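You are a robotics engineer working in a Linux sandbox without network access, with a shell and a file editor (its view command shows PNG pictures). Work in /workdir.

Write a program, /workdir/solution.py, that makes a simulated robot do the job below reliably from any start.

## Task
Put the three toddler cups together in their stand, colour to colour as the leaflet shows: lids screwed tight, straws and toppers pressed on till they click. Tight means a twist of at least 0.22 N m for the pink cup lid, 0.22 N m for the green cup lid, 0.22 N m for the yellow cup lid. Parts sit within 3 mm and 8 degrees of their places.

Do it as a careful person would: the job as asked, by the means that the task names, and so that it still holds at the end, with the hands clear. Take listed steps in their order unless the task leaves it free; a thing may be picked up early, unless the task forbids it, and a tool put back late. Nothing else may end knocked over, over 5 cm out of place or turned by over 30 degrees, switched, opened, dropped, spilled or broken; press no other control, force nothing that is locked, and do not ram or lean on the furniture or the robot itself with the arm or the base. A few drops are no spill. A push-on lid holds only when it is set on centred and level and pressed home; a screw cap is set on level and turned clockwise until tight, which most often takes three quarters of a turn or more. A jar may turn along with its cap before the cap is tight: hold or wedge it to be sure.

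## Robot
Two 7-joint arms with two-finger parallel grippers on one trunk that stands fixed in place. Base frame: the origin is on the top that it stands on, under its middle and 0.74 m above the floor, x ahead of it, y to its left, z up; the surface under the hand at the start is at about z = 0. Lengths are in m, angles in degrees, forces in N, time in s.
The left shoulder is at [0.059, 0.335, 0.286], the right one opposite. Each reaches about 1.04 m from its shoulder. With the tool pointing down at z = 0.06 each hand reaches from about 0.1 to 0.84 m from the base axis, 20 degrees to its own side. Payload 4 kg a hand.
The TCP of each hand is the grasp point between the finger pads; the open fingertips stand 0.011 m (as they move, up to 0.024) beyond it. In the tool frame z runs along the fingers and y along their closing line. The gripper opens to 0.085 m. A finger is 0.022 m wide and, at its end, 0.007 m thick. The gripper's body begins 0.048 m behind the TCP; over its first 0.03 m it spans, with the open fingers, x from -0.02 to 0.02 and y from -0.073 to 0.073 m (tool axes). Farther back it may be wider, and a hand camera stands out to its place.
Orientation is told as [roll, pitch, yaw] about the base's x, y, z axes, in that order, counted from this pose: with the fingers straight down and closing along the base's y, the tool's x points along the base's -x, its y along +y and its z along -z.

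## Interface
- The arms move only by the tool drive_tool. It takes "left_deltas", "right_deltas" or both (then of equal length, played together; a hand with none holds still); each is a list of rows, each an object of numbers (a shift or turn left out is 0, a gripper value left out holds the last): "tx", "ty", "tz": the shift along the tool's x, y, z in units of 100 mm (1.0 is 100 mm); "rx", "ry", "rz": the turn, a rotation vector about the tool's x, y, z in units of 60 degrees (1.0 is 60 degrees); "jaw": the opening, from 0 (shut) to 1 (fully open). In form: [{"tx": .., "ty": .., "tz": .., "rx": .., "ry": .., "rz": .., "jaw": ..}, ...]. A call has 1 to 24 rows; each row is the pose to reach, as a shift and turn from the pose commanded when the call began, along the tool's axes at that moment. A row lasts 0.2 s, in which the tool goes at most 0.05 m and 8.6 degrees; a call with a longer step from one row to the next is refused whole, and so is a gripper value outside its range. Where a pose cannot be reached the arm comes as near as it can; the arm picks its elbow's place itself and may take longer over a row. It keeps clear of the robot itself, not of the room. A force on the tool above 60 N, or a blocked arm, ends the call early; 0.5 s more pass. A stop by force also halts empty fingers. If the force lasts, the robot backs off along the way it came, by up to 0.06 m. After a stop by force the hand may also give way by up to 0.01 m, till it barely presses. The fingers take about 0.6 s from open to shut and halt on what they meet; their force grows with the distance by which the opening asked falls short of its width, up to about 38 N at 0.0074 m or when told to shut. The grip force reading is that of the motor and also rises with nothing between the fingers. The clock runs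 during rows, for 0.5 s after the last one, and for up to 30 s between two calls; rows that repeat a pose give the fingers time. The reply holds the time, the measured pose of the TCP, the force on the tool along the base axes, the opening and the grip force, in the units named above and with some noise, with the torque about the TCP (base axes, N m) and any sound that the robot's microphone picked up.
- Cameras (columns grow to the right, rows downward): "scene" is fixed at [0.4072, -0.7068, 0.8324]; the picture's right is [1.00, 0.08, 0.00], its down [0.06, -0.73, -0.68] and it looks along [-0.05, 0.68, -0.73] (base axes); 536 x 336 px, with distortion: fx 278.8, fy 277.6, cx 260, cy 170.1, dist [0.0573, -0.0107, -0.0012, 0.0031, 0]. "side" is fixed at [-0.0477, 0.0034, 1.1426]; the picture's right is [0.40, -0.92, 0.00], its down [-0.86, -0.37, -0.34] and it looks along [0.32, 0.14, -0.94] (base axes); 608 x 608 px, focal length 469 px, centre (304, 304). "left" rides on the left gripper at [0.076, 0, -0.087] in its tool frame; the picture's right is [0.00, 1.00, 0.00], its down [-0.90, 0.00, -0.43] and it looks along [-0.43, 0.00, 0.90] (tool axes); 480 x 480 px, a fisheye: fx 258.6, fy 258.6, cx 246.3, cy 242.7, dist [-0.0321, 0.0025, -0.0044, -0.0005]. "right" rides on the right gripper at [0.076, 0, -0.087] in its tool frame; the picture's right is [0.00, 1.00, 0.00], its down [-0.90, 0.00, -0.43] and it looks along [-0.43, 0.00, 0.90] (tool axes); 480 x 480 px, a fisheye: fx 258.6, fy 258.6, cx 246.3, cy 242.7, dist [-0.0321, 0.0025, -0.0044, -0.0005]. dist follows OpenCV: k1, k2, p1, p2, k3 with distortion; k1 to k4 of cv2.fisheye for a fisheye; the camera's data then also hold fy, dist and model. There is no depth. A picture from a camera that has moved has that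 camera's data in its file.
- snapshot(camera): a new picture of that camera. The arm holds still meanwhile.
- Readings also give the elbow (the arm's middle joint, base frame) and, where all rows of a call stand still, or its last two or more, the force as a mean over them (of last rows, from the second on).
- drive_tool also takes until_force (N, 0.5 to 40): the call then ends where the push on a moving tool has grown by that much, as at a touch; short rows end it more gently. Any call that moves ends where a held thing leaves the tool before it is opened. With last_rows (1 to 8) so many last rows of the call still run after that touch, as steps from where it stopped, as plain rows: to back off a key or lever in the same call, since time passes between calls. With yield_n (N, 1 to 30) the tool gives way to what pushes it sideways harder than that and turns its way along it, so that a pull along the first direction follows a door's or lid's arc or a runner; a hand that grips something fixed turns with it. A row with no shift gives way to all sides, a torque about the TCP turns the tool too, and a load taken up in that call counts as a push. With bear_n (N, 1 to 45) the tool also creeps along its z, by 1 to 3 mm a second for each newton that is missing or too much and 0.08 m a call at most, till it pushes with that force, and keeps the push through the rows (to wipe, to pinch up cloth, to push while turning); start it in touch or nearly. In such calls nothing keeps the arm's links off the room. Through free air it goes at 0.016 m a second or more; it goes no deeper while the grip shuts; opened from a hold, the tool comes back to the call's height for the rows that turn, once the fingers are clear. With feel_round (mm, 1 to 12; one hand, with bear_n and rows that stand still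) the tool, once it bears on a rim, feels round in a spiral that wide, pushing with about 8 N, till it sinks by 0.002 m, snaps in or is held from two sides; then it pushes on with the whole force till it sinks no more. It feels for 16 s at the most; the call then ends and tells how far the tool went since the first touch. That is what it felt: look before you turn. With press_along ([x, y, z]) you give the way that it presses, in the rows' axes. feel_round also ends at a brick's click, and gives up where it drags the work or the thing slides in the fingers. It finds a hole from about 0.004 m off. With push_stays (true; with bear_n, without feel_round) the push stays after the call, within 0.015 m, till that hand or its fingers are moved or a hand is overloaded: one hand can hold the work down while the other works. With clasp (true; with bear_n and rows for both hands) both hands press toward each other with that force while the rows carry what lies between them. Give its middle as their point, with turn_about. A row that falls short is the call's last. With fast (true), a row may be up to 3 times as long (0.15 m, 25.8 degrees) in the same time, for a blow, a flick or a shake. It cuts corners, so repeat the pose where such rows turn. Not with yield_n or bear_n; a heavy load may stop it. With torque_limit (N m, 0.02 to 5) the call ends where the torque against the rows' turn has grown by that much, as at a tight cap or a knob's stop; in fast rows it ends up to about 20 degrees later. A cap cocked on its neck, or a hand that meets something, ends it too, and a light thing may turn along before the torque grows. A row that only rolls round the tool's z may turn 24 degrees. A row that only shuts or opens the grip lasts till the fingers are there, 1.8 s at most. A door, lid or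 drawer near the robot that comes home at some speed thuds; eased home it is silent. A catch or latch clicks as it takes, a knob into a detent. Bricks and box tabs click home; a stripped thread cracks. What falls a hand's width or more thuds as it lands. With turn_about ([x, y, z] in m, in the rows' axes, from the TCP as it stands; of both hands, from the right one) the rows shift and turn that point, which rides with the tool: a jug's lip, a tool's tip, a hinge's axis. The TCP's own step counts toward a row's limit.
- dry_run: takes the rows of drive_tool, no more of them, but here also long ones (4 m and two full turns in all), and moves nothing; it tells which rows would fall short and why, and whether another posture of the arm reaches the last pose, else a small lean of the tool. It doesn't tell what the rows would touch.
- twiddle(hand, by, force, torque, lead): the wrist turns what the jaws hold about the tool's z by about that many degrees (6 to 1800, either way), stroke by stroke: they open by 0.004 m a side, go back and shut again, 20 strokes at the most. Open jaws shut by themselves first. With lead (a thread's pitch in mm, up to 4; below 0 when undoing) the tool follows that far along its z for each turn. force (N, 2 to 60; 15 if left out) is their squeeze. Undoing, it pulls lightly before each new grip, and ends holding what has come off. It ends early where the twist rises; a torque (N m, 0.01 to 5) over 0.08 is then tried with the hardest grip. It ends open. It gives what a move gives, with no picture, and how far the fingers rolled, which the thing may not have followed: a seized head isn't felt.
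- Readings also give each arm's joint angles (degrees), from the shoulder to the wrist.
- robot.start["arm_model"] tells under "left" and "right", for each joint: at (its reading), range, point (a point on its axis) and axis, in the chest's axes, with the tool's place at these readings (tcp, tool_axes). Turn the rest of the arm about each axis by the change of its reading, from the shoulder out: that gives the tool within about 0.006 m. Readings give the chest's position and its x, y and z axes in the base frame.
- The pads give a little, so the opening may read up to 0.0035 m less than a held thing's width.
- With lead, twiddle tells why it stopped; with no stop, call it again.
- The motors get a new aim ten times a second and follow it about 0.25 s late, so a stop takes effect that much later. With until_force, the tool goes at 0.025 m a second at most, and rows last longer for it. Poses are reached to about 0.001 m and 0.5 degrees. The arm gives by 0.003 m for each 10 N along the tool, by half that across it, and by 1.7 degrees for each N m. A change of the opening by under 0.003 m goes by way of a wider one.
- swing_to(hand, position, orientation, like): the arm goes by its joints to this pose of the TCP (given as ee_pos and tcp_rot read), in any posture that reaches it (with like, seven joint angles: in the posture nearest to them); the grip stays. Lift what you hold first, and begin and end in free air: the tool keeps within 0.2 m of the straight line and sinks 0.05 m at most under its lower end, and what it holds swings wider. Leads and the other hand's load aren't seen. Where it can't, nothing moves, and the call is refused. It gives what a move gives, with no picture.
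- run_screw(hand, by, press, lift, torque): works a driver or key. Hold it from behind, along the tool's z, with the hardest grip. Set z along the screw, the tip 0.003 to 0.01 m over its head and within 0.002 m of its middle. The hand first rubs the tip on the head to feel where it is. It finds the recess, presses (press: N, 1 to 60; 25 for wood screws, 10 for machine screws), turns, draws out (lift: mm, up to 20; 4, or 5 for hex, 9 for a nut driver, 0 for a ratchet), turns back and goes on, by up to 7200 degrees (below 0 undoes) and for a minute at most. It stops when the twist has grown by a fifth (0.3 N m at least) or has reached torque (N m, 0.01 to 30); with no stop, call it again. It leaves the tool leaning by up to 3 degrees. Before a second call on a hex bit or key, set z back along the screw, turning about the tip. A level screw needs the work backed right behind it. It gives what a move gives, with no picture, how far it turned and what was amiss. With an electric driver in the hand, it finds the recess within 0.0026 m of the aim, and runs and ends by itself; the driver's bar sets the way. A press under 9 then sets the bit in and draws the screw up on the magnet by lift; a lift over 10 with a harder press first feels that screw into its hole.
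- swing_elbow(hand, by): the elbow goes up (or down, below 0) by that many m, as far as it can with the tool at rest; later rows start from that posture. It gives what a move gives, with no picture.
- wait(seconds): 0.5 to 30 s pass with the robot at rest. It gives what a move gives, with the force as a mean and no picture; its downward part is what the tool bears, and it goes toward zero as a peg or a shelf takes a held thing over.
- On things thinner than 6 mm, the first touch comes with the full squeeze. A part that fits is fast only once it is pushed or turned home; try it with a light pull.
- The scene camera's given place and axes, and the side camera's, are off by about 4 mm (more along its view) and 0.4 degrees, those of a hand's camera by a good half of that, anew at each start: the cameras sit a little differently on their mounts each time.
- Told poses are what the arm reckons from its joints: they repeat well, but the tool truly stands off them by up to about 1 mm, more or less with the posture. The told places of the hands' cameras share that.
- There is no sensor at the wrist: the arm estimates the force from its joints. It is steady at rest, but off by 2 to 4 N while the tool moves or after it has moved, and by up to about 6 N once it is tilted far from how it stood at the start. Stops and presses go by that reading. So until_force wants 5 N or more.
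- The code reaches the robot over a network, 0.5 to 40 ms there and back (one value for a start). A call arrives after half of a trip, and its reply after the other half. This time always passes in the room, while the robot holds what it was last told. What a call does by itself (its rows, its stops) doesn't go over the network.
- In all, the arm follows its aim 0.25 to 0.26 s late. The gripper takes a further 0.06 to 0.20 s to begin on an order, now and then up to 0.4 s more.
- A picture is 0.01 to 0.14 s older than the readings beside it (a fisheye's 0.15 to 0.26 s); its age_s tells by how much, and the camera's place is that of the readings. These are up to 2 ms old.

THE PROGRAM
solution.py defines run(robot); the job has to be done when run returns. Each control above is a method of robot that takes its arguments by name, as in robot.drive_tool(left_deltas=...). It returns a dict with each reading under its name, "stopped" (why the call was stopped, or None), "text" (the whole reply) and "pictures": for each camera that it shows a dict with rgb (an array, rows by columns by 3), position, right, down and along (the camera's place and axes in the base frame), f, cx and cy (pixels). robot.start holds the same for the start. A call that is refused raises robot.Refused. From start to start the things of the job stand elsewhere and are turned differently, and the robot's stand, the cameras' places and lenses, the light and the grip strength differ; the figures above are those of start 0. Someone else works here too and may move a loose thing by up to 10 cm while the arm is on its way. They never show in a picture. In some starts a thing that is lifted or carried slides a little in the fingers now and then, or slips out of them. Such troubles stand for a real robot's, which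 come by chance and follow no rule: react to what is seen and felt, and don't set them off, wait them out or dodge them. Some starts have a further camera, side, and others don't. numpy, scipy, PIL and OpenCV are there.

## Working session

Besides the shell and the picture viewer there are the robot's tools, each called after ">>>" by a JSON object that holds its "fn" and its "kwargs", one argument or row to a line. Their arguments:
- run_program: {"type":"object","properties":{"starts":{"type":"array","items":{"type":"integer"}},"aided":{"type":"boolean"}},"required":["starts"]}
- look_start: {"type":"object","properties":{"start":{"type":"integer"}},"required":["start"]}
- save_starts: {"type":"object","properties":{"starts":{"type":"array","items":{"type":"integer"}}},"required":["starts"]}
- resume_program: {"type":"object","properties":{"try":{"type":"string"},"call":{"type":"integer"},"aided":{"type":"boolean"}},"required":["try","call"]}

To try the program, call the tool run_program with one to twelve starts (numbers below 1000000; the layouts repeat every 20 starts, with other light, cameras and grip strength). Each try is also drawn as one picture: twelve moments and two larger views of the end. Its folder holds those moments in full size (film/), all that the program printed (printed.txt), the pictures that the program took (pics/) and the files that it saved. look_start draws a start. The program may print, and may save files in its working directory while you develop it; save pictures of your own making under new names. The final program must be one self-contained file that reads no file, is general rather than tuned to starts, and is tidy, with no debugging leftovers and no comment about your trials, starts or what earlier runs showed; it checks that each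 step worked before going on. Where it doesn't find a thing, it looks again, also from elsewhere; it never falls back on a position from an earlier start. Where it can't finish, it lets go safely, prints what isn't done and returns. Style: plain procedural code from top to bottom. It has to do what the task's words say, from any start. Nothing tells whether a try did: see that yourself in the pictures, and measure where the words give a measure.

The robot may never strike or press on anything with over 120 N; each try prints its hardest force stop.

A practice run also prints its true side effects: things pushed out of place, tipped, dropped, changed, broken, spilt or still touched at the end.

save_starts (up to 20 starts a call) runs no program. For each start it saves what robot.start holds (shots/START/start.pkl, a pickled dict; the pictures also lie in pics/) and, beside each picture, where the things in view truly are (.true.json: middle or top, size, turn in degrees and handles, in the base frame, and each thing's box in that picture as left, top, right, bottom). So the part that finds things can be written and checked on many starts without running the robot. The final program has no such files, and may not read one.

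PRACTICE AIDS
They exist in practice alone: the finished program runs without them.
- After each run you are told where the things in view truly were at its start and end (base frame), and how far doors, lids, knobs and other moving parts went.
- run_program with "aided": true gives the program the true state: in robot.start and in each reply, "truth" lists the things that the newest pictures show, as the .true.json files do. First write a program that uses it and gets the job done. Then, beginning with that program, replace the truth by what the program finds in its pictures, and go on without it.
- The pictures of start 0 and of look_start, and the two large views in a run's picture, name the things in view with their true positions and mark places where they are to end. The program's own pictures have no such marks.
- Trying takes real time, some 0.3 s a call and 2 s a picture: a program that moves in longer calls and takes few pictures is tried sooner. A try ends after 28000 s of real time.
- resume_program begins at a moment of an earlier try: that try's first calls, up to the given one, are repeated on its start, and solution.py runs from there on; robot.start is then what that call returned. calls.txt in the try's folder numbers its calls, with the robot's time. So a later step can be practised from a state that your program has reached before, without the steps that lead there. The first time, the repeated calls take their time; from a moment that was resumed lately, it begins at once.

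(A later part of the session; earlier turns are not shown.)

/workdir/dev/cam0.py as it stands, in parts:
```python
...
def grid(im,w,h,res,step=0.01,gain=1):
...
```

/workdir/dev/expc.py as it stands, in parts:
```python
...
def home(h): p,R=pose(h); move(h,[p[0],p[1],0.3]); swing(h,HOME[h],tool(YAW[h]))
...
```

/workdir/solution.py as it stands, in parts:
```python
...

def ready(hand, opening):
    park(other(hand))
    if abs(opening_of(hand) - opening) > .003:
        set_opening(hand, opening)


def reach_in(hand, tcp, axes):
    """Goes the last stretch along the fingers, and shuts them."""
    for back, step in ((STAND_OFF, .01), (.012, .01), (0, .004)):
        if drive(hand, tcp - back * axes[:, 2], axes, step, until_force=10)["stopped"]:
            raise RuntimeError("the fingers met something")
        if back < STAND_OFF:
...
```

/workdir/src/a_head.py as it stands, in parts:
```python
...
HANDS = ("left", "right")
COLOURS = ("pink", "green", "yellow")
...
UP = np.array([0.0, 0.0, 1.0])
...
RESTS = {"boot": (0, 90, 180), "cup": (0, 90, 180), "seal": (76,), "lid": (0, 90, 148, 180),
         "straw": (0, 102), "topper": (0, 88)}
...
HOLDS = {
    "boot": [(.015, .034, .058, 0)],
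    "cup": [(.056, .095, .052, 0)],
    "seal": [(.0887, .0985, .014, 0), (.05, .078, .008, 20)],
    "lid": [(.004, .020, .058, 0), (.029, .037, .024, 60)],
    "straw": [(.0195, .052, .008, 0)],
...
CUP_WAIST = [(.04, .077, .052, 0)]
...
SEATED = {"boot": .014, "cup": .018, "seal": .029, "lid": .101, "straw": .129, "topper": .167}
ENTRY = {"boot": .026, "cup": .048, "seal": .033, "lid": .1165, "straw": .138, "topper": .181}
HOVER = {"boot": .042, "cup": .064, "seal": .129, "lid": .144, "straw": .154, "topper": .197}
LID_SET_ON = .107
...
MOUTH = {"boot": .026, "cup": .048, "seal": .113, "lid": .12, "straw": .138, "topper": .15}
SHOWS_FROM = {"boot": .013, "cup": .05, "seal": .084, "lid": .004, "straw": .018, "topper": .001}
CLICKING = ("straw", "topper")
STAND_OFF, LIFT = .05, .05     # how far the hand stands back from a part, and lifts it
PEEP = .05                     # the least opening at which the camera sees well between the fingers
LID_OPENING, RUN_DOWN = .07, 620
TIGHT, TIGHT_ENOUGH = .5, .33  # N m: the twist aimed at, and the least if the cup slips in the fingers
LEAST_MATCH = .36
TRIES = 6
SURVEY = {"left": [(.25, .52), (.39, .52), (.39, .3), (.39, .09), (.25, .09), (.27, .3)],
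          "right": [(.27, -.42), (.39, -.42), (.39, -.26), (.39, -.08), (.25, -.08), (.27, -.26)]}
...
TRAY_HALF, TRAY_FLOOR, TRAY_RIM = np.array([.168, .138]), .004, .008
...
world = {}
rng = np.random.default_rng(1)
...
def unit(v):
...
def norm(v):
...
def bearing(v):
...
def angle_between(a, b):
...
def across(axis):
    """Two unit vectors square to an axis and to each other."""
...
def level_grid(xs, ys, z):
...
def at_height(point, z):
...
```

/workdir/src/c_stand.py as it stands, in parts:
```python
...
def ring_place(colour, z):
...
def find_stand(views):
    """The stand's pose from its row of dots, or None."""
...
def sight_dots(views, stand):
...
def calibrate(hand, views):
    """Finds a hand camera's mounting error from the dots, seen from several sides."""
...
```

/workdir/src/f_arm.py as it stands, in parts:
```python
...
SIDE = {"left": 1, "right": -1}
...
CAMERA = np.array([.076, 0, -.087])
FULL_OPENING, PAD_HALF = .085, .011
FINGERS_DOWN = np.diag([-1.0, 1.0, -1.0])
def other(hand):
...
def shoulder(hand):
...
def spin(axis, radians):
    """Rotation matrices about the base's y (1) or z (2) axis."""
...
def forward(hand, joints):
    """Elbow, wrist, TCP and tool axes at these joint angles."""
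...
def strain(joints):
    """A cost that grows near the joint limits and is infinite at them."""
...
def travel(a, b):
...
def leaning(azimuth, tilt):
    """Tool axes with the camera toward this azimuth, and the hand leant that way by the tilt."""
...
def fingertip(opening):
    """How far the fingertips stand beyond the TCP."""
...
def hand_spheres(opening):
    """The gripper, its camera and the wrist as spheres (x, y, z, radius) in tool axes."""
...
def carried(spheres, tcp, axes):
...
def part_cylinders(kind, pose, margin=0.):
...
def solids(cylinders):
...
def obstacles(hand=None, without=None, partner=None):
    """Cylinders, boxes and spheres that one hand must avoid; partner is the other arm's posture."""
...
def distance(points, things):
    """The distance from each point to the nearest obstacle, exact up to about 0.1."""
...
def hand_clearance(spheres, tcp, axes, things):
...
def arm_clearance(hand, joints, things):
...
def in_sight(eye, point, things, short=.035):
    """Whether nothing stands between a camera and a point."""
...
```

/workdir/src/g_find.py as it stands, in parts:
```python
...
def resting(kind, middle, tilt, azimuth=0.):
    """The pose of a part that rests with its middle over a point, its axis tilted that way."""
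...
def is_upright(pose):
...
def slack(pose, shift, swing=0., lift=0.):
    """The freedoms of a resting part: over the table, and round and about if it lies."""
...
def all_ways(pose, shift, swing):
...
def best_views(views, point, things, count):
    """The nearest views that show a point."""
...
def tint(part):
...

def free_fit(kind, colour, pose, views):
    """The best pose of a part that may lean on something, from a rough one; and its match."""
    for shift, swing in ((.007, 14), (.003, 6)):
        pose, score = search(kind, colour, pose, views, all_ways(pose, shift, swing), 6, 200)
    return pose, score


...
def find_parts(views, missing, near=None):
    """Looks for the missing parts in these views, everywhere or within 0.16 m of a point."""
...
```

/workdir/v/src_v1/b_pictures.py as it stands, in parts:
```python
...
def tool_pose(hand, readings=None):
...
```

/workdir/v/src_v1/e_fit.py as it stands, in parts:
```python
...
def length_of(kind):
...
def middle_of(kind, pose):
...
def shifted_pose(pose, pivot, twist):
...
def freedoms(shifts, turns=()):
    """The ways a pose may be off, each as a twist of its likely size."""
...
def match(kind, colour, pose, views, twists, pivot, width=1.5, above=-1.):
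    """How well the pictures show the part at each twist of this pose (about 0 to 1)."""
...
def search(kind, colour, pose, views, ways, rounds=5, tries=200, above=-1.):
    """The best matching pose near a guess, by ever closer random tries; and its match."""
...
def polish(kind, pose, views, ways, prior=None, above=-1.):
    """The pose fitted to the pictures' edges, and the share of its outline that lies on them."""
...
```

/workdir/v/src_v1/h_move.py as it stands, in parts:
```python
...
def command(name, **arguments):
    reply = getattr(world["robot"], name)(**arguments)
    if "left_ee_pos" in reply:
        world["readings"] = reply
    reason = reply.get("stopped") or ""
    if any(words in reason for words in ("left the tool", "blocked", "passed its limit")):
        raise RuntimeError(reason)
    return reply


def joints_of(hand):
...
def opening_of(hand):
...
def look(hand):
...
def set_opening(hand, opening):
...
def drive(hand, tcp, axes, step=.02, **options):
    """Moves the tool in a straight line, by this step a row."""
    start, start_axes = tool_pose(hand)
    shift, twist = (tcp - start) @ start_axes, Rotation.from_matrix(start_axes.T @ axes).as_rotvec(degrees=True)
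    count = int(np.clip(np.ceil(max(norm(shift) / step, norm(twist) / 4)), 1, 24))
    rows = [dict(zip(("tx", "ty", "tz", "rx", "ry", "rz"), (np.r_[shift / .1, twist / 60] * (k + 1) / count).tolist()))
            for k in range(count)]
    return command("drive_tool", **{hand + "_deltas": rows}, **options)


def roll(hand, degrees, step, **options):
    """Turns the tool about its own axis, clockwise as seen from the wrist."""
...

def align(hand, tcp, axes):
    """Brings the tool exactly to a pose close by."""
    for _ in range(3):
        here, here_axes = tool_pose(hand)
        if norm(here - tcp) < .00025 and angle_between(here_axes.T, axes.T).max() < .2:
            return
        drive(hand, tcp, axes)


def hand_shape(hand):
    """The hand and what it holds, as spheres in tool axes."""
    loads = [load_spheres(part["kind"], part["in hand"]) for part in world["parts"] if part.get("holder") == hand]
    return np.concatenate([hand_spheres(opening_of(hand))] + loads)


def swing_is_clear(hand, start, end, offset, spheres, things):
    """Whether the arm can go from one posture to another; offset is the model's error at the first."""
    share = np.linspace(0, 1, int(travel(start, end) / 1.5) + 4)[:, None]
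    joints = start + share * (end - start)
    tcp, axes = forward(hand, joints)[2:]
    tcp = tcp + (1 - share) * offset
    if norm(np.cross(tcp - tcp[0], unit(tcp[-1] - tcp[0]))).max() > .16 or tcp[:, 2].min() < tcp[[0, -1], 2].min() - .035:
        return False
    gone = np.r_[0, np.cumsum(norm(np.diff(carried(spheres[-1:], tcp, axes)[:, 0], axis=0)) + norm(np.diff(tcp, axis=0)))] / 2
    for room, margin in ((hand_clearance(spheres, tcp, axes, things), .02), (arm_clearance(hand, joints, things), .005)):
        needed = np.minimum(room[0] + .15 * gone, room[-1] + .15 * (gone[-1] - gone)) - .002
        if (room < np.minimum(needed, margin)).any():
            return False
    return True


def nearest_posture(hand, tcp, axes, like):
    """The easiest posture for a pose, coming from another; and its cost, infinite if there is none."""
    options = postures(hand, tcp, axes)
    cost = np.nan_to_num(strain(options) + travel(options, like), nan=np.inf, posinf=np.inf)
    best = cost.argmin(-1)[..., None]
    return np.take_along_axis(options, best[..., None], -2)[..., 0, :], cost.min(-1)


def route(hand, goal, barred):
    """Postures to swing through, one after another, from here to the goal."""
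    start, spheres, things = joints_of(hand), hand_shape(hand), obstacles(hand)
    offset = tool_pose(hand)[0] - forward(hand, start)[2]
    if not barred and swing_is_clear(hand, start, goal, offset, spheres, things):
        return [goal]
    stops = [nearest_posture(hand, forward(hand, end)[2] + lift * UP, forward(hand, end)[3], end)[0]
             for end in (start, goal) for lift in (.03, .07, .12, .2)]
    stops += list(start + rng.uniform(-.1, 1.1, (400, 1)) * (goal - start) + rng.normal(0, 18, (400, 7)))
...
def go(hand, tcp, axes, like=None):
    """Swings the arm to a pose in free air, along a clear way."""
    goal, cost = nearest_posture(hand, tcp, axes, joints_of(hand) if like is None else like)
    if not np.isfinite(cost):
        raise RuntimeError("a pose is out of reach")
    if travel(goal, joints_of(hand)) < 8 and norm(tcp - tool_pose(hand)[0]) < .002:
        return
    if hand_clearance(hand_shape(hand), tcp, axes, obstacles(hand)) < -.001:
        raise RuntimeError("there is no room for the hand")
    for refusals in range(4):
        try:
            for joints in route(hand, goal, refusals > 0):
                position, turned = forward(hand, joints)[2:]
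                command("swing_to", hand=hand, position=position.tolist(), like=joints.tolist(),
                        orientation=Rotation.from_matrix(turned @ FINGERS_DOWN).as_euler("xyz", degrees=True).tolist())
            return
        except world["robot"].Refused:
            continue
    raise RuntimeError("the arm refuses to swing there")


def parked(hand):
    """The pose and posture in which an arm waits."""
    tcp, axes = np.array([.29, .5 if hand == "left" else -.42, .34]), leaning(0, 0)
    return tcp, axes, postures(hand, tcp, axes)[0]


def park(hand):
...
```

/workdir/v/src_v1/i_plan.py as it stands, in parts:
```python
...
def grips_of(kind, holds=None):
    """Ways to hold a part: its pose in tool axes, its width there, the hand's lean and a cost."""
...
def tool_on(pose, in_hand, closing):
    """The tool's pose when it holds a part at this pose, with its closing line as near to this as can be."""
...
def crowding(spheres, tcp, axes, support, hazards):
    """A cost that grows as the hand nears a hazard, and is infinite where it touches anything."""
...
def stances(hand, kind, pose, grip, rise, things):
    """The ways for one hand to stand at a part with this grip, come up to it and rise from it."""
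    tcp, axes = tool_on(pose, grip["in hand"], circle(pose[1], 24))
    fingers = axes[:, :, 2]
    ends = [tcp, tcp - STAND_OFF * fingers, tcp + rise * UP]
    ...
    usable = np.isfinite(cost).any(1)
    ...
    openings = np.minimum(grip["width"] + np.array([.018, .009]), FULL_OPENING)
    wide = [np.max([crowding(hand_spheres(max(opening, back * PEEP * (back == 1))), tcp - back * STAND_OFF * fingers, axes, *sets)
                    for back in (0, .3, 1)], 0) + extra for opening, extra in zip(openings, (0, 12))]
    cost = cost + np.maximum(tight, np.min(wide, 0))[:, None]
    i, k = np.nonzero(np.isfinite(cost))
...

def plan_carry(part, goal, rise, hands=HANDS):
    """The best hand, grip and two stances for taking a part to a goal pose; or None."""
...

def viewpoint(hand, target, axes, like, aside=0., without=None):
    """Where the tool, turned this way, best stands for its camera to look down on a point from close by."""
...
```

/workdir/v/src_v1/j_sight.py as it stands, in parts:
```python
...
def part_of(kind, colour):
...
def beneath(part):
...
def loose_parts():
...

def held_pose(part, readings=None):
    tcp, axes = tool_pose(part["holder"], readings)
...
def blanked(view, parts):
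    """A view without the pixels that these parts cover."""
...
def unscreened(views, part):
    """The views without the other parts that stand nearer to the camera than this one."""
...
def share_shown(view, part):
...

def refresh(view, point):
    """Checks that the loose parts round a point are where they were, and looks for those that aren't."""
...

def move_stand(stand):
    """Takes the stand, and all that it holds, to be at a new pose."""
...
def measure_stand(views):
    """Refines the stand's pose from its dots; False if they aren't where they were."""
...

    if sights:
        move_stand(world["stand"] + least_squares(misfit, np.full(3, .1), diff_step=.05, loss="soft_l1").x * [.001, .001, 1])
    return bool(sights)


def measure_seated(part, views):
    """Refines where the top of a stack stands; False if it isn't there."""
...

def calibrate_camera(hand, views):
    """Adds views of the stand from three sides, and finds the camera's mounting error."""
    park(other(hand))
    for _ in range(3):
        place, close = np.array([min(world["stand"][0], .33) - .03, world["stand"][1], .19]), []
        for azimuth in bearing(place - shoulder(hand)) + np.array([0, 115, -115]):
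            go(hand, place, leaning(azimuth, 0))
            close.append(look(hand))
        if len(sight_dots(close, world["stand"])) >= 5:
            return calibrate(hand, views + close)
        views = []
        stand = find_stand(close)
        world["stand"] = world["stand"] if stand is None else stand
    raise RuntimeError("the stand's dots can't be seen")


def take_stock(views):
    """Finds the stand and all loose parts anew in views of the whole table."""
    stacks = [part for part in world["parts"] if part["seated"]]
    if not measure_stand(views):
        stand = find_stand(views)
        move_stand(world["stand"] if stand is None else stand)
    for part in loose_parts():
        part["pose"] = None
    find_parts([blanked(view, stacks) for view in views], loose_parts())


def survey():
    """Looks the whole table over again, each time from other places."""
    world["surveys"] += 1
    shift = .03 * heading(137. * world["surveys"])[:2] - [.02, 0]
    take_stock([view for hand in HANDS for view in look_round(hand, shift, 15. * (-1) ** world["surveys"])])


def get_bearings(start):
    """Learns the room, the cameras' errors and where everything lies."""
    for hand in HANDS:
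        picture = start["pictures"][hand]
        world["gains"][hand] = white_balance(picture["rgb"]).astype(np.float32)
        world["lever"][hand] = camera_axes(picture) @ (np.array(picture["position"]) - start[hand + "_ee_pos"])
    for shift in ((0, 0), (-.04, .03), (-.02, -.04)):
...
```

```bash
cd /workdir && python3 - <<'EOF'
def sub(f,a,b):
    s=open(f).read(); assert s.count(a)==1,(f,a,s.count(a)); open(f,'w').write(s.replace(a,b))
def between(f,a,b,new):
    s=open(f).read(); i=s.index(a); j=s.index(b,i) if b else len(s); open(f,'w').write(s[:i]+new+s[j:])
f='src/h_move.py'
sub(f,'''    reason = reply.get("stopped") or ""
''','''    if "snap" in reply["text"] and world["current"]:
        world["current"]["clicked"] = True
    reason = reply.get("stopped") or ""
''')
between(f,'def swing_is_clear','def nearest_posture','''def swing_is_clear(hand, start, end, offset, spheres, things, margin):
    """Whether the arm can go from one posture to another; offset is the model's error at the first."""
    share = np.linspace(0, 1, int(travel(start, end) / 1.5) + 4)[:, None]
    joints = start + share * (end - start)
    tcp, axes = forward(hand, joints)[2:]
    tcp = tcp + (1 - share) * offset
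    bulge = norm(np.cross(tcp - tcp[0], unit(tcp[-1] - tcp[0]))).max()
    if bulge > .16 or tcp[:, 2].min() < tcp[[0, -1], 2].min() - .035:
        return False
    strides = norm(np.diff(carried(spheres[-1:], tcp, axes)[:, 0], axis=0)) + norm(np.diff(tcp, axis=0))
    gone = np.r_[0, np.cumsum(strides)] / 2
    for room, enough in ((hand_clearance(spheres, tcp, axes, things), margin),
                         (arm_clearance(hand, joints, things), .005)):
        needed = np.minimum(room[0] + 7 * margin * gone, room[-1] + 7 * margin * (gone[-1] - gone)) - .002
        if (room < np.minimum(needed, enough)).any():
            return False
    return True


''')
between(f,'def route','def go(','''def waypoints(hand, start, goal, spheres, things, margin, count):
    """Roomy postures above and round the two ends of a way, and between them."""
    groups = [start + rng.uniform(-.1, 1.1, (8 * count, 1)) * (goal - start) + rng.normal(0, 20, (8 * count, 7))]
    for end in (start, goal):
        tcp, axes = forward(hand, end)[2:]
        shifts = rng.normal(0, .04, (4 * count, 3)) + rng.uniform(0, .2, (4 * count, 1)) * (UP - axes[:, 2]) / 2
        turns = rng.normal(0, 10, (4 * count, 3))
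        shifts[:4], turns[:4] = np.outer([.03, .07, .12, .2], UP), 0
        axes = Rotation.from_rotvec(turns, degrees=True).as_matrix() @ axes
        groups.append(nearest_posture(hand, tcp + shifts, axes, end)[0])
    stops = []
    for group, least, most in zip(groups, (2 * margin, margin, margin), (count, count // 3, count // 3)):
        group = group[np.isfinite(strain(group))]
        if len(group):
            room = hand_clearance(spheres, *forward(hand, group)[2:], things)
            stops += list(group[(room > least) & (arm_clearance(hand, group, things) > .005)][:most])
    return stops


def route(hand, goal, margin, count, direct):
    """Postures to swing through, one after another, from here to the goal; or None."""
    start, spheres, things = joints_of(hand), hand_shape(hand), obstacles(hand)
    offset = tool_pose(hand)[0] - forward(hand, start)[2]
    if direct and swing_is_clear(hand, start, goal, offset, spheres, things, margin):
        return [goal]
    nodes = np.array([start, goal] + waypoints(hand, start, goal, spheres, things, margin, count))
    cost = travel(nodes[:, None], nodes[None]) + 15
    cost[0, 1] = np.inf
    clear = set()
    for _ in range(15 * count):
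        before = dijkstra(cost, indices=0, return_predecessors=True)[1]
        path = [1]
        while path[0] > 0:
            path.insert(0, before[path[0]])
        if path[0] < 0:
            return None
        for a, b in zip(path, path[1:]):
            if (a, b) in clear or swing_is_clear(hand, nodes[a], nodes[b], offset * (a == 0), spheres, things, margin):
                clear.add((a, b))
            else:
                cost[a, b] = cost[b, a] = np.inf
                break
        else:
            return list(nodes[path[1:]])
    return None


''')
between(f,'    for refusals in range(4):','def parked','''    direct = True
    for margin, count in ((.02, 40), (.012, 60), (.008, 90), (.006, 90)):
        path = route(hand, goal, margin, count, direct)
        try:
            for joints in path or ():
                position, turned = forward(hand, joints)[2:]
                orientation = Rotation.from_matrix(turned @ FINGERS_DOWN).as_euler("xyz", degrees=True)
                command("swing_to", hand=hand, position=position.tolist(), orientation=orientation.tolist(),
                        like=joints.tolist())
        except world["robot"].Refused:
            direct, path = False, None
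        if path:
            return
    raise RuntimeError("there is no clear way for the arm")


''')
sub(f,'''    rows = [dict(zip(("tx", "ty", "tz", "rx", "ry", "rz"), (np.r_[shift / .1, twist / 60] * (k + 1) / count).tolist()))
            for k in range(count)]
''','''    whole = np.r_[shift / .1, twist / 60]
    rows = [dict(zip(("tx", "ty", "tz", "rx", "ry", "rz"), (whole * (k + 1) / count).tolist())) for k in range(count)]
''')
sub(f,'''def align(hand''','''def rise(hand, by, step=.012, **options):
    tcp, axes = tool_pose(hand)
    return drive(hand, tcp + by * UP, axes, step, **options)


def is_near(hand, tcp, axes, metres, degrees):
    here, here_axes = tool_pose(hand)
    return norm(here - tcp) < metres and angle_between(here_axes.T, axes.T).max() < degrees


def align(hand''')
between(f,'''        here, here_axes = tool_pose(hand)
        if norm(here - tcp) < .00025''','def hand_shape','''        if not is_near(hand, tcp, axes, .00025, .2):
            drive(hand, tcp, axes)


''')
sub(f,'if travel(goal, joints_of(hand)) < 8 and norm(tcp - tool_pose(hand)[0]) < .002:','if travel(goal, joints_of(hand)) < 10 and is_near(hand, tcp, axes, .002, 2):')
open(f,'a').write('''

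def ready(hand, opening):
    """Gets the other arm out of the way, and opens this hand where there is room for that."""
    park(other(hand))
    if abs(opening_of(hand) - opening) > .003:
        room = hand_clearance(hand_spheres(opening), *tool_pose(hand), obstacles(hand))
        if opening > opening_of(hand) and room < 0:
            park(hand)
        set_opening(hand, opening)
''')

f='src/i_plan.py'
s=open(f).read().replace('rise','lift'); open(f,'w').write(s)
sub(f,'come up to it and lift from it','come up to it and lift it')
between(f,'    wide = [np.max','    cost = cost + np.maximum','''    wide = [extra + np.max([crowding(hand_spheres(opening), tcp, axes, *sets),
                            crowding(hand_spheres(opening), tcp - .3 * STAND_OFF * fingers, axes, *sets),
                            crowding(hand_spheres(max(opening, PEEP)), tcp - STAND_OFF * fingers, axes, *sets)], 0)
            for opening, extra in zip(openings, (0, 12))]
''')
between(f,'def plan_carry','def viewpoint','''def stance_at(options, k):
    return {key: values[k] for key, values in options.items()}


def lift_for(part):
    """How far a loose part has to be lifted to hang clear."""
    foot = part["pose"][0]
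    in_ring = any(norm((foot - ring_place(colour, 0))[:2]) < .025 for colour in COLOURS)
    return max(LIFT, in_ring * (HOVER[part["kind"]] - foot[2]))


def plan_carry(part, goal, lift):
    """The best hand, grip and two stances for taking a part to a goal pose; or None."""
    kind, best = part["kind"], None
    things = {hand: obstacles(hand, part, parked(other(hand))[2]) for hand in HANDS}

    def least_cost(grip):
        tilts = [abs(angle_between(pose[1], UP) - grip["lean"]) for pose in (part["pose"], goal)]
        return grip["cost"] + sum(map(tilt_cost, tilts))

    for grip in sorted(grips_of(kind), key=least_cost):
        if least_cost(grip) > (best["cost"] - 20 if best else 300):
            break
        body = solids(part_cylinders(kind, grip["in hand"]))
        if hand_clearance(hand_spheres(grip["width"] + .009), np.zeros(3), np.eye(3), body) < -.0005:
            continue
        for hand in HANDS:
            pick = stances(hand, kind, part["pose"], grip, lift_for(part), things[hand])
            put = pick and stances(hand, kind, goal, grip, lift, things[hand])
            if not put:
                continue
            way = travel(pick["joints"], joints_of(hand))
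            cost = (pick["cost"] + .1 * way - 15 * (way < 25))[:, None] + put["cost"] + grip["cost"]
            cost += .2 * travel(pick["joints"][:, None], put["joints"]) + 50 * part["failed with"].count(hand)
            i, j = np.unravel_index(cost.argmin(), cost.shape)
            if not best or cost[i, j] < best["cost"]:
                best = {"hand": hand, "grip": grip, "cost": cost[i, j],
                        "pick": stance_at(pick, i), "put": stance_at(put, j)}
    return best


def plan_put(part, goal, lift, like):
    """The stance for putting a held part down as it now sits in the fingers."""
    hand = part["holder"]
    put = stances(hand, part["kind"], goal, part, lift, obstacles(hand))
    if not put:
        raise RuntimeError("it sits badly in the fingers")
    return stance_at(put, (put["cost"] + .5 * travel(put["joints"], like)).argmin())


''')
between(f,'def viewpoint',None,'''def viewpoint(hand, part, target, axes, like, aside=0., slant=0.):
    """Where the tool, turned this way, best stands for a close look at a point of a part; or None."""
    spheres, things, screens = hand_shape(hand), obstacles(hand), obstacles(hand, part)
    pitch, sideways, far = (grid.ravel() for grid in np.meshgrid(
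        np.radians([-22, -12, 0, 10, 22, 32, 42]), [-.3, -.15, 0, .15, .3], np.arange(.14, .33, .02)))
    rays = unit(np.stack([-np.sin(pitch), sideways, np.cos(pitch)], -1))
    tcp = target - (far[:, None] * rays + CAMERA) @ axes.T
    joints, effort = nearest_posture(hand, tcp, axes, like)
    cost = 600 * far + .3 * effort + 60 * np.abs(np.abs(sideways) - aside)
    cost += (.5 + slant / 20) * np.abs(angle_between(rays @ axes.T, -UP) - slant)
    own = np.zeros((0, 8)), [], spheres[spheres[:, 2] > -.05] + [0, 0, 0, .015]
    for k in np.argsort(cost):
        if (np.isfinite(cost[k]) and hand_clearance(spheres, tcp[k], axes, things) > .018
                and arm_clearance(hand, joints[k], things) > .005
                and in_sight(CAMERA, CAMERA + far[k] * rays[k], own, .01)
                and in_sight(tcp[k] + axes @ CAMERA, target, screens)):
            return tcp[k], axes, joints[k]
    return None
''')

f='src/j_sight.py'
sub(f,'''def held_pose''','''def stack_of(colour):
    return [part for part in world["parts"] if part["seated"] and part["colour"] == colour]


def seat_of(part):
    """The pose in which a part is set into the stand."""
    below = beneath(part)
    place = below["pose"][0] if below else ring_place(part["colour"], 0)
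    return at_height(place, LID_SET_ON if part["kind"] == "lid" else SEATED[part["kind"]]), UP


def held_pose''')
between(f,'def refresh','def move_stand','''def has_gone(part, view):
    """Whether a view shows the place of a loose part well, and the part isn't there."""
    kind, pose = part["kind"], part["pose"]
    middle, (seen,) = middle_of(kind, pose), unscreened([view], part)
    return (norm(middle - view["eye"]) < .32 and share_shown(seen, part) > .7
            and in_sight(view["eye"], middle, obstacles(without=part))
            and search(kind, tint(part), pose, [seen], slack(pose, .004, 5, .002), 5, 100)[1] < LEAST_MATCH)


def refresh(view, point):
    """Looks for those loose parts round a point that aren't where they were; returns them."""
    gone = [part for part in loose_parts()
            if part["pose"] and norm((part["pose"][0] - point)[:2]) < .2 and has_gone(part, view)]
    places = [middle_of(part["kind"], part["pose"]) for part in gone]
    world["doubted"] += places
    for part in gone:
        part["pose"] = None
    for part, place in zip(gone, places):
        find_parts([blanked(view, world["parts"])], [part], place)
    return gone


def measure(part, views):
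    """Refines a loose part's pose from close views; returns its match."""
    kind, views = part["kind"], unscreened(views, part)
    ways = freedoms(np.diag([.004, .004, .002]), 4 * np.array(across(part["pose"][1])))
    pose, score = search(kind, tint(part), part["pose"], views, ways)
    pose = polish(kind, pose, views, ways, part["pose"])[0]
    level = resting(kind, middle_of(kind, pose), 0 if pose[1][2] > 0 else 180)
    if kind != "seal" and angle_between(pose[1], level[1]) < 7 and abs(pose[0][2] - level[0][2]) < .003:
        pose = polish(kind, level, views, slack(level, .003))[0]
    part["pose"] = pose
    return score


def measure_in_hand(part, view):
    """Corrects the pose of a held part where it has slid or turned in the fingers; returns its match."""
    kind, colour, pose = part["kind"], tint(part), held_pose(part)
    views = [blanked(view, stack_of(colour))]
    tcp, axes = tool_pose(part["holder"])
    x, y, z = axes.T
    middle, pads = middle_of(kind, pose), tcp + (fingertip(part["width"]) - .01) * z
    swivel = np.radians(6) * np.r_[np.cross(y, middle - pads), y]
    ways = np.r_[freedoms([.003 * x, .004 * z, .0002 * y], [(4 if kind == "topper" else .3) * np.cross(y, pose[1])]),
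                 [swivel]]

    def score_of(guess):
        return match(kind, colour, guess, views, np.zeros((1, 6)), middle)[0]

    guess, (found, score) = pose, search(kind, colour, pose, views, ways)
    for degrees in (-15, 15, -30, 30, -45, 45) if score < .6 else ():
        turned = shifted_pose(pose, pads, np.r_[0, 0, 0, np.radians(degrees) * y])
        far_found, far_score = search(kind, colour, turned, views, 1.5 * ways)
        if far_score > score + .1:
            guess, found, score = far_found, far_found, far_score
    found = polish(kind, found, views, ways, guess)[0]
    if score_of(found) > max(score_of(pose) + .1, LEAST_MATCH):
        part["in hand"] = (found[0] - tcp) @ axes, found[1] @ axes
    return score_of(held_pose(part))


''')
sub(f,'''    if sights:
        move_stand(world["stand"] + least_squares(misfit, np.full(3, .1), diff_step=.05, loss="soft_l1").x * [.001, .001, 1])
''','''    if sights:
        change = least_squares(misfit, np.full(3, .1), diff_step=.05, loss="soft_l1").x
        move_stand(world["stand"] + change * [.001, .001, 1])
''')
between(f,'def measure_seated','def calibrate_camera','''def measure_stack(part, views):
    """Refines where a stack stands from one of its parts; False if that isn't seen there."""
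    kind, views, ways = part["kind"], unscreened(views, part), slack(part["pose"], .002)
    pose, score = search(kind, tint(part), part["pose"], views, ways, above=SHOWS_FROM[kind])
    if score > LEAST_MATCH and kind not in CLICKING:
        foot = polish(kind, pose, views, ways, above=SHOWS_FROM[kind])[0][0]
        for it in stack_of(part["colour"]):
            it["pose"] = at_height(foot, it["pose"][0][2]), UP
    return score > LEAST_MATCH - .1 * (kind in CLICKING)


def measure_seat(part, views):
    """Refines the place where a part is to go in; False if what takes it isn't seen."""
    found, below = measure_stand(views), beneath(part)
    if part["kind"] == "topper":
        found = measure_stack(beneath(below), views)
        below["pose"] = polish("straw", below["pose"], unscreened(views, below), slack(below["pose"], .001),
                               above=SHOWS_FROM["straw"])[0]
    elif below:
        found = measure_stack(below, views)
    return found


def is_seen_seated(part, hand):
    """Looks, if need be from several sides, whether a part sits where it was put."""
    if part["kind"] not in CLICKING and measure_stack(part, [look(hand)]):
        return True
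    top = part["pose"][0] + length_of(part["kind"]) * UP
    for azimuth in bearing(tool_pose(hand)[1][:, 1]) + np.array([90, 180, 0, -90]):
        spot = viewpoint(hand, part, top, leaning(azimuth, 0), joints_of(hand), slant=42)
        if spot:
            go(hand, *spot)
            if measure_stack(part, [look(hand)]):
                return True
    return False


def lid_offset(lid, views):
    """The height of a lid's rim and its tilt."""
    views, ways = unscreened(views, lid), all_ways(lid["pose"], .003, 3)
    pose = search("lid", lid["colour"], lid["pose"], views, ways, above=SHOWS_FROM["lid"])[0]
    foot, axis = polish("lid", pose, views, ways, above=SHOWS_FROM["lid"])[0]
    return foot[2], angle_between(axis, UP)


# ---------------------------------------------------------------- looking the table over

def look_round(hand, shift=(0, 0), azimuth=0.):
    """Views of this arm's side of the table from above."""
    ready(hand, FULL_OPENING)
    views = []
    for place in SURVEY[hand]:
        place = np.r_[np.add(place, shift), .27]
        while hand_clearance(hand_shape(hand), place, leaning(azimuth, 0), obstacles(hand)) < .02 and place[2] < .33:
            place[2] += .02
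        try:
            go(hand, place, leaning(azimuth, 0))
            views.append(look(hand))
        except RuntimeError as trouble:
            print("A viewpoint is left out:", trouble)
    return views


''')
between(f,'def calibrate_camera','def survey','''def calibrate_camera(hand, views):
    """Adds views of the stand from three sides, and finds the camera's mounting error."""
    park(other(hand))
    for _ in range(3):
        place, close = np.array([min(world["stand"][0], .33) - .03, world["stand"][1], .19]), []
        for azimuth in bearing(place - shoulder(hand)) + np.array([0, 115, -115]):
            try:
                go(hand, place, leaning(azimuth, 0))
                close.append(look(hand))
            except RuntimeError as trouble:
                print("A viewpoint is left out:", trouble)
        if len(sight_dots(close, world["stand"])) >= 5:
            calibrate(hand, views + close)
            return
        views = []
        stand = find_stand(close or look_round(hand))
        world["stand"] = world["stand"] if stand is None else stand
    raise RuntimeError("the stand's dots can't be seen")


def take_stock(views):
    """Finds the stand and all loose parts anew in views of the whole table."""
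    stand = find_stand(views) if not measure_stand(views) else None
    if stand is not None:
        move_stand(stand)
        measure_stand(views)
    strays = [part for part in loose_parts() if part["tries"] and (not beneath(part) or beneath(part)["seated"])]
    for part in loose_parts():
        part["pose"] = None
    for part in strays:
        kind, seat = part["kind"], seat_of(part)
        showing = best_views(views, seat[0] + length_of(kind) * UP, obstacles(), 4)
        pose, score = free_fit(kind, tint(part), seat, showing, SHOWS_FROM[kind])
        if score > .5 and pose[0][2] > seat[0][2] - .004:
            part["pose"] = pose
    stacks = [part for part in world["parts"] if part["pose"]]
    find_parts([blanked(view, stacks) for view in views], loose_parts())


''')
sub(f,'''    take_stock([view for hand in HANDS for view in look_round(hand, shift, 15. * (-1) ** world["surveys"])])
''','''    take_stock([view for hand in HANDS for view in look_round(hand, shift, 15. * (-1) ** world["surveys"])])
    world["unsure"] = False
''')
f='src/g_find.py'
sub(f,'def free_fit(kind, colour, pose, views):','def free_fit(kind, colour, pose, views, above=-1.):')
sub(f,'all_ways(pose, shift, swing), 6, 200)','all_ways(pose, shift, swing), 6, 200, above)')
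EOF
cat > src/k_job.py <<'EOF'
# ---------------------------------------------------------------- handling a part

def reach_in(hand, tcp, axes):
    """Goes the last stretch along the fingers."""
    for back, step in ((STAND_OFF, .015), (.012, .01), (0, .004)):
        if not is_near(hand, tcp - back * axes[:, 2], axes, .001, .5):
            if drive(hand, tcp - back * axes[:, 2], axes, step, until_force=10)["stopped"]:
                raise RuntimeError("the fingers met something")
    align(hand, tcp, axes)


def let_go(hand, opening):
    """Opens the fingers and draws them back along themselves."""
    set_opening(hand, opening)
    for part in world["parts"]:
        if part["holder"] == hand:
            part.update(pose=held_pose(part), holder=None)
    tcp, axes = tool_pose(hand)
    drive(hand, tcp - STAND_OFF * axes[:, 2], axes, .012)
    if opening < PEEP:
        set_opening(hand, PEEP)


def come_up_to(part, goal, lift):
    """Looks at a part from two sides and ends before it; returns the plan for carrying it, or None."""
    views, score = [], 0
    for _ in range(8):
        plan = part["pose"] and plan_carry(part, goal, lift)
        if not plan:
            return None
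        hand, stance = plan["hand"], plan["pick"]
        tcp, axes = tool_on(part["pose"], plan["grip"]["in hand"], stance["closing"])
        before, middle = tcp - STAND_OFF * axes[:, 2], middle_of(part["kind"], part["pose"])
        if len(views) == 2 and score > LEAST_MATCH and is_near(hand, before, axes, .008, 6):
            return plan
        part["hand"] = hand
        ready(hand, max(stance["opening"], PEEP))
        spot = not views and viewpoint(hand, part, middle, axes, stance["joints"], .3 * (not is_upright(part["pose"])))
        go(hand, *(spot or (before, axes, stance["joints"])))
        views = views[-1:] + [look(hand)]
        if any(it is part for it in refresh(views[-1], middle)):
            views = []
        else:
            score = measure(part, views)
            views = views if score > LEAST_MATCH else []
    raise RuntimeError("its place stays unsure")


def pick_up(part, goal, lift):
    """Takes a part in a grip that suits the goal; returns the stance for the goal, or None."""
    plan = come_up_to(part, goal, lift)
    if not plan:
        return None
    hand, grip, stance, up = plan["hand"], plan["grip"], plan["pick"], lift_for(part)
    ready(hand, stance["opening"])
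    reach_in(hand, *tool_on(part["pose"], grip["in hand"], stance["closing"]))
    set_opening(hand, 0)
    if abs(opening_of(hand) - grip["width"]) > .004:
        let_go(hand, stance["opening"])
        raise RuntimeError("the fingers missed it")
    tcp, axes = tool_pose(hand)
    foot, axis = (part["pose"][0] - tcp) @ axes, part["pose"][1] @ axes
    part.update({"holder": hand, "pose": None, "width": opening_of(hand), "clicked": False,
                 "in hand": (foot * [1, 0, 1], unit(axis * [1, 0, 1]))})
    if rise(hand, up, until_force=12)["stopped"]:
        raise RuntimeError("it is caught on something")
    return plan["put"]


def is_held(part):
    return opening_of(part["holder"]) > .6 * part["width"]


def press_down(part, lowest, force):
    """Lowers a held part slowly until it bears or its foot is at this height."""
    for _ in range(3):
        way = held_pose(part)[0][2] - lowest
        if rise(part["holder"], -min(way, .024), .001, until_force=force)["stopped"] or way <= .024:
            return


def insert(part, closing):
    """Lowers a part that hangs over its seat into it; whether it went home."""
    hand, kind, seat = part["holder"], part["kind"], seat_of(part)[0]
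    align(hand, *tool_on((at_height(seat, HOVER[kind]), UP), part["in hand"], closing))
    tcp, axes = tool_on((at_height(seat, ENTRY[kind] + .004), UP), part["in hand"], closing)
    if drive(hand, tcp, axes, .005, until_force=8)["stopped"]:
        return False
    align(hand, tcp, axes)
    for force in (7, 8, 10):
        press_down(part, seat[2] - .007, force)
        height = held_pose(part)[0][2]
        if part["clicked"] or (kind not in CLICKING and height < seat[2] + .0025):
            return part["clicked"] or height > seat[2] - .005
        if force < 10 and height > ENTRY[kind] - .004:
            command("drive_tool", **{hand + "_deltas": [{"tz": 0.}]}, bear_n=7, feel_round=3,
                    press_along=(-UP @ axes).tolist())
    return False


def hang_over_seat(part, stance):
    """Carries a part over its seat, measuring both on the way; returns the stance as corrected."""
    hand, lift = part["holder"], HOVER[part["kind"]] - seat_of(part)[0][2]
    tcp, axes = tool_on(seat_of(part), part["in hand"], stance["closing"])
    mouth = at_height(seat_of(part)[0], MOUTH[part["kind"]])
    spot, views = viewpoint(hand, beneath(part), mouth, axes, stance["joints"]), []
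    for _ in range(5):
        go(hand, *(spot or (tcp + lift * UP, axes, stance["joints"])))
        views = views[-1:] + [look(hand)]
        if not is_held(part):
            raise RuntimeError("it has slipped out of the fingers")
        if measure_in_hand(part, views[-1]) < .15 and spot:
            raise RuntimeError("it can't be made out in the fingers")
        if measure_seat(part, views):
            part["seat missed"] = 0
        elif len(views) == 2:
            part["seat missed"] += 1
            raise RuntimeError("its seat isn't where it was")
        stance = plan_put(part, seat_of(part), lift, stance["joints"])
        tcp, axes = tool_on(seat_of(part), part["in hand"], stance["closing"])
        if not spot and len(views) == 2 and is_near(hand, tcp + lift * UP, axes, .008, 6):
            return stance
        spot = None
    raise RuntimeError("it won't hang steady over its seat")


def put_in_stand(part, stance):
    hand = part["holder"]
    for _ in range(3):
        stance = hang_over_seat(part, stance)
        if insert(part, stance["closing"]):
            break
        rise(hand, HOVER[part["kind"]] - held_pose(part)[0][2])
    else:
        raise RuntimeError("it won't go in")
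    let_go(hand, stance["opening"])
    part.update(pose=(at_height(part["pose"][0], seat_of(part)[0][2]), UP), seated=True)
    if not is_seen_seated(part, hand):
        part.update(pose=None, seated=False)
        raise RuntimeError("it isn't seen in its seat")


def resting_places(kind, tilt, point):
    """Poses on roomy, level places that both arms can work at, the nearest to a point first."""
    spots = level_grid(np.arange(.2, .47, .02), np.arange(-.4, .45, .02), .006).reshape(-1, 3)
    cylinders, boxes, spheres = obstacles()
    raised = [box for box in boxes if box[0][2] + box[1][2] > TRAY_FLOOR + .001]
    room = distance(spots, (cylinders, raised, spheres)) * (spots[:, 1] > world["corner"][1] + .1)
    cost = .3 * norm(spots - point) + .2 * np.abs(spots[:, 1]) - 3 * np.minimum(room, .09)
    chosen = []
    for k in np.argsort(cost):
        if room[k] > .045 and len(chosen) < 6 and all(norm(spots[k] - spot) > .05 for spot in chosen):
            chosen.append(spots[k])
    return [resting(kind, spot, tilt, azimuth) for spot in chosen for azimuth in range(0, 360, 45 if tilt else 360)]


def put_down(part, goal, stance):
    hand = part["holder"]
    for _ in range(2):
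        tcp, axes = tool_on(goal, part["in hand"], stance["closing"])
        go(hand, tcp + LIFT * UP, axes, stance["joints"])
        measure_in_hand(part, look(hand))
        stance = plan_put(part, goal, LIFT, stance["joints"])
        tcp, axes = tool_on(goal, part["in hand"], stance["closing"])
        if is_near(hand, tcp + LIFT * UP, axes, .01, 8):
            break
    if not drive(hand, tcp + .006 * UP, axes, .005, until_force=7)["stopped"]:
        drive(hand, tcp - .001 * UP, axes, .001, until_force=5)
    let_go(hand, stance["opening"])


def relay(part):
    """Lays a part down where, and turned so that, it can be taken for the stand."""
    kind, start, seat = part["kind"], part["pose"], seat_of(part)
    tilt = min(RESTS[kind][:2], key=lambda rest: abs(rest - angle_between(start[1], UP)))
    options = []
    for goal in resting_places(kind, tilt, start[0]):
        second = plan_carry({**part, "pose": goal}, seat, HOVER[kind] - seat[0][2])
        first = second and plan_carry(part, goal, LIFT)
        if first:
            options.append((first["cost"] + second["cost"], goal))
        if len(options) == 5:
            break
    goal = min(options, key=lambda option: option[0])[1] if options else None
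    stance = goal and pick_up(part, goal, LIFT)
    if not stance:
        world["doubted"].append(middle_of(kind, start))
        raise RuntimeError("there is no way to take hold of it")
    put_down(part, goal, stance)


def set_aside(part):
    """Puts a part that is still held down in a free place, at worst by dropping it from just above."""
    hand = part["holder"]
    if hand_clearance(hand_shape(hand), *tool_pose(hand), obstacles(hand)) < .003:
        rise(hand, max(.02, HOVER[part["kind"]] - held_pose(part)[0][2]), until_force=12)
    for tilt in RESTS[part["kind"]][:2]:
        for goal in resting_places(part["kind"], tilt, tool_pose(hand)[0]):
            if stances(hand, part["kind"], goal, part, LIFT, obstacles(hand)):
                put_down(part, goal, plan_put(part, goal, LIFT, joints_of(hand)))
                return
    spot = resting_places(part["kind"], 0, tool_pose(hand)[0])[0][0]
    go(hand, spot + .15 * UP, leaning(0, 0))
    rise(hand, .002 - hand_clearance(hand_shape(hand), *tool_pose(hand), obstacles(hand)), .005, until_force=6)
    let_go(hand, min(part["width"] + .02, FULL_OPENING))


# ---------------------------------------------------------------- screwing a lid on

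def roll_room(hand, way, most, lid):
    """How far the hand can roll about its axis, clockwise (1) or back (-1)."""
    tcp, axes = tool_pose(hand)
    angles = np.arange(4, most + 1, 4.)
    room = hand_clearance(hand_spheres(LID_OPENING), tcp, axes @ spin(2, np.radians(way * angles)),
                          obstacles(hand, lid))
    free = (room > .001) & (way * SIDE[hand] * joints_of(hand)[6] + angles < 135)
    return 4. * np.cumprod(free).sum()


def plan_screwing(lid):
    """Stances for one hand over the lid and for the other one round the cup."""
    cup, best = part_of("cup", lid["colour"]), None
    turning = next(grip for grip in grips_of("lid") if grip["lean"] == 0)
    holds = [grip for grip in grips_of("cup", CUP_WAIST) if 45 <= grip["lean"] <= 75 and grip["cost"] < 2]
    for hand in HANDS:
        over = stances(hand, "lid", lid["pose"], turning, 0, obstacles(hand, lid, parked(other(hand))[2]))
        if not over:
            continue
        cost = over["cost"] + .3 * np.abs(SIDE[hand] * over["joints"][:, 6] - 30) + 30 * (hand != lid["hand"])
        cost += 100 * lid["failed with"].count(hand)
        for i in [i for i in np.argsort(cost) if abs(over["joints"][i, 2]) < 45 and abs(over["joints"][i, 4]) < 90][:30]:
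            if best and cost[i] + 60 > best["cost"]:
                break
            swept = [obstacles(other(hand), cup, over["joints"][i] + np.eye(7)[6] * SIDE[hand] * angle)
                     for angle in (0, TIGHTENING_STROKE)]
            things = *swept[0][:2], np.r_[swept[0][2], swept[1][2]]
            for grip in holds:
                beside = stances(other(hand), "cup", cup["pose"], grip, 0, things)
                if beside and (not best or cost[i] + beside["cost"].min() < best["cost"]):
                    best = {"hand": hand, "cost": cost[i] + beside["cost"].min(), "turning": turning, "holding": grip,
                            "over": stance_at(over, i), "beside": stance_at(beside, beside["cost"].argmin())}
    if not best:
        raise RuntimeError("the cup can't be held while its lid is turned")
    return best


def straddle(hand, lid, plan):
    """Looks at a lid from just above and lowers the open fingers round it."""
    views = [look(hand)]
    measure_stand(views)
    if not measure_stack(lid, views):
        raise RuntimeError("the lid isn't on its cup")
    height, tilt = lid_offset(lid, views)
    if not lid["turned"] and (height > LID_SET_ON + .004 or tilt > 6):
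        lid.update(seated=False, pose=None)
        raise RuntimeError("the lid isn't level on its cup")
    reach_in(hand, *tool_on((at_height(lid["pose"][0], SEATED["lid"] + .004), UP), plan["turning"]["in hand"],
                            plan["over"]["closing"]))


def run_down(hand, lid):
    """Turns a lid down its thread in long strokes, pressing lightly."""
    tcp, axes = tool_pose(hand)
    back = roll_room(hand, -1, 96, lid)
    room = back + roll_room(hand, 1, 124 - back, lid)
    if room < TIGHTENING_STROKE:
        raise RuntimeError("there is no room to turn the lid")
    count = int(np.ceil(RUN_DOWN / room))
    lid["turned"] = True
    for stroke in range(count):
        roll(hand, -RUN_DOWN / count if stroke else -back, 20)
        align(hand, tcp, axes @ spin(2, np.radians(-back)), 1)
        set_opening(hand, 0)
        if abs(opening_of(hand) - HOLDS["lid"][0][2]) > .004:
            raise RuntimeError("the fingers missed the lid")
        roll(hand, RUN_DOWN / count, 12, bear_n=7)
        set_opening(hand, LID_OPENING)
    lid["pose"] = at_height(lid["pose"][0], SEATED["lid"]), UP


def twists_felt(hand):
    """The twist about the upright that the turning hand and the holding hand feel."""
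    return np.array([world["readings"][hand + "_torque"][2], -world["readings"][other(hand) + "_torque"][2]])


def tighten(hand):
    """Turns a lid on in small steps while the other hand holds its cup; returns the twist reached."""
    tcp, axes = tool_pose(hand)
    for _ in range(20):
        set_opening(hand, 0)
        unloaded, twist, turned = twists_felt(hand), 0, 0
        while twist < TIGHT and turned < TIGHTENING_STROKE:
            step = 2 if twist > .1 or not turned else 4
            roll(hand, step, 1)
            turned, twist = turned + step, np.min(twists_felt(hand) - unloaded)
        set_opening(hand, LID_OPENING)
        if twist > TIGHT_ENOUGH:
            break
        align(hand, tcp, axes)
    return twist


def screw_on(lid):
    """Runs a lid down its thread, then holds the cup with the other hand and turns the lid tight."""
    plan = plan_screwing(lid)
    hand, holder, over, beside = plan["hand"], other(plan["hand"]), plan["over"], plan["beside"]
    lid["hand"] = hand
    ready(hand, LID_OPENING)
    tcp, axes = tool_on(lid["pose"], plan["turning"]["in hand"], over["closing"])
    if not lid["turned"]:
        go(hand, tcp + STAND_OFF * UP, axes, over["joints"])
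        straddle(hand, lid, plan)
        run_down(hand, lid)
        rise(hand, STAND_OFF)
    go(hand, tcp + 3 * STAND_OFF * UP, axes, over["joints"])
    views = [look(hand)]
    measure_stand(views)
    measure_stack(lid, views)

    waist, waist_axes = tool_on(part_of("cup", lid["colour"])["pose"], plan["holding"]["in hand"], beside["closing"])
    set_opening(holder, beside["opening"])
    go(holder, waist - STAND_OFF * waist_axes[:, 2], waist_axes, beside["joints"])
    reach_in(holder, waist, waist_axes)
    set_opening(holder, 0)
    if abs(opening_of(holder) - plan["holding"]["width"]) > .004:
        raise RuntimeError("the fingers missed the cup")
    drive(hand, tcp + STAND_OFF * UP, axes, until_force=10)
    straddle(hand, lid, plan)
    twist = tighten(hand)

    rise(hand, STAND_OFF)
    views = [look(hand)]
    rise(hand, 2 * STAND_OFF, .02)
    let_go(holder, beside["opening"])
    height, tilt = lid_offset(lid, views + [look(holder)])
    park(holder)
    if twist < TIGHT_ENOUGH or abs(height - SEATED["lid"]) > .003 or tilt > 6:
        raise RuntimeError("the lid doesn't come tight and level")


# ---------------------------------------------------------------- the job

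def fit(part):
    """Takes a part from where it lies to its place in the stand."""
    if world["unsure"] or part["pose"] is None:
        survey()
    if part["seat missed"] > 1 and beneath(part):
        beneath(part).update(seated=False, done=False, pose=None, turned=False)
        part["seat missed"] = 0
        raise RuntimeError("the part beneath it is missing")
    if part["clicked"] and part["pose"] and norm(part["pose"][0] - seat_of(part)[0]) < .006:
        part.update(pose=seat_of(part), seated=True)
    if not part["seated"]:
        lift = HOVER[part["kind"]] - seat_of(part)[0][2]
        stance = pick_up(part, seat_of(part), lift)
        if not stance and part["pose"]:
            relay(part)
            stance = pick_up(part, seat_of(part), lift)
        if not stance:
            raise RuntimeError("it can't be found or reached")
        put_in_stand(part, stance)
    if part["kind"] == "lid":
        screw_on(part)
    part["done"] = True


def attempt(step, *arguments):
    """Runs a step; tells what went wrong, and whether it worked."""
    try:
        step(*arguments)
    except (RuntimeError, world["robot"].Refused) as trouble:
        part = world["current"]
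        print(f"{part['colour']} {part['kind']}:" if part else "Setback:", trouble)
        return False
    return True


def free_hand(hand):
    """Opens a hand that is close to something, and draws it back."""
    if hand_clearance(hand_spheres(opening_of(hand)), *tool_pose(hand), obstacles(hand)) < .01:
        let_go(hand, min(opening_of(hand) + .012, FULL_OPENING))


def recover():
    """Empties and frees both hands after a setback."""
    for part in world["parts"]:
        for _ in range(3):
            if part["holder"] and is_held(part):
                attempt(set_aside, part)
        if part["holder"]:
            if is_held(part):
                attempt(let_go, part["holder"], min(part["width"] + .012, FULL_OPENING))
            part.update(holder=None, pose=None)
    for hand in sorted(HANDS, key=lambda hand: tool_pose(hand)[1][2, 2]):
        attempt(free_hand, hand)
    world["unsure"] = True


def next_part():
    """The next part in the leaflet's order, leaving awkward ones till the end of their step."""
    waiting = [part for part in world["parts"]
               if not part["done"] and part["tries"] < TRIES and (not beneath(part) or beneath(part)["done"])]
    return min(waiting, default=None, key=lambda part: (STEPS.index(part["kind"]), part["tries"], not part["pose"]))


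def run(robot):
    parts = [{"kind": kind, "colour": colour, "pose": None, "holder": None, "hand": None, "seated": False,
              "clicked": False, "turned": False, "done": False, "tries": 0, "seat missed": 0, "failed with": []}
             for kind in STEPS for colour in COLOURS]
    world.update(robot=robot, readings=robot.start, parts=parts, current=None, unsure=False, surveys=0, doubted=[],
                 gains={}, lever={}, mount={hand: np.zeros(6) for hand in HANDS})
    if attempt(get_bearings, robot.start) or attempt(get_bearings, robot.start):
        while part := next_part():
            world["current"] = part
            part["tries"] += 1
            if not attempt(fit, part):
                part["failed with"].append(part["hand"])
                recover()
    world["current"] = None
    for hand in HANDS:
        attempt(park, hand)
    left = [f"{part['colour']} {part['kind']}" for part in parts if not part["done"]]
    print("Not done: " + ", ".join(left) if left else "All three cups are together.")
EOF
python3 - <<'EOF'
def sub(f,a,b):
    s=open(f).read(); assert s.count(a)==1,(f,a,s.count(a)); open(f,'w').write(s.replace(a,b))
sub('src/a_head.py','LID_OPENING, RUN_DOWN = .07, 620','LID_OPENING, RUN_DOWN, TIGHTENING_STROKE = .07, 620, 20')
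sub('src/h_move.py','''def align(hand, tcp, axes):
    """Brings the tool exactly to a pose close by."""
    for _ in range(3):''','''def align(hand, tcp, axes, tries=3):
    """Brings the tool exactly to a pose close by."""
    for _ in range(tries):''')
sub('src/i_plan.py','''    things = {hand: obstacles(hand, part, parked(other(hand))[2]) for hand in HANDS}
''','''    things = {hand: obstacles(hand, part_of(kind, part["colour"]), parked(other(hand))[2]) for hand in HANDS}
''')
EOF
```

```text
(no output)
```

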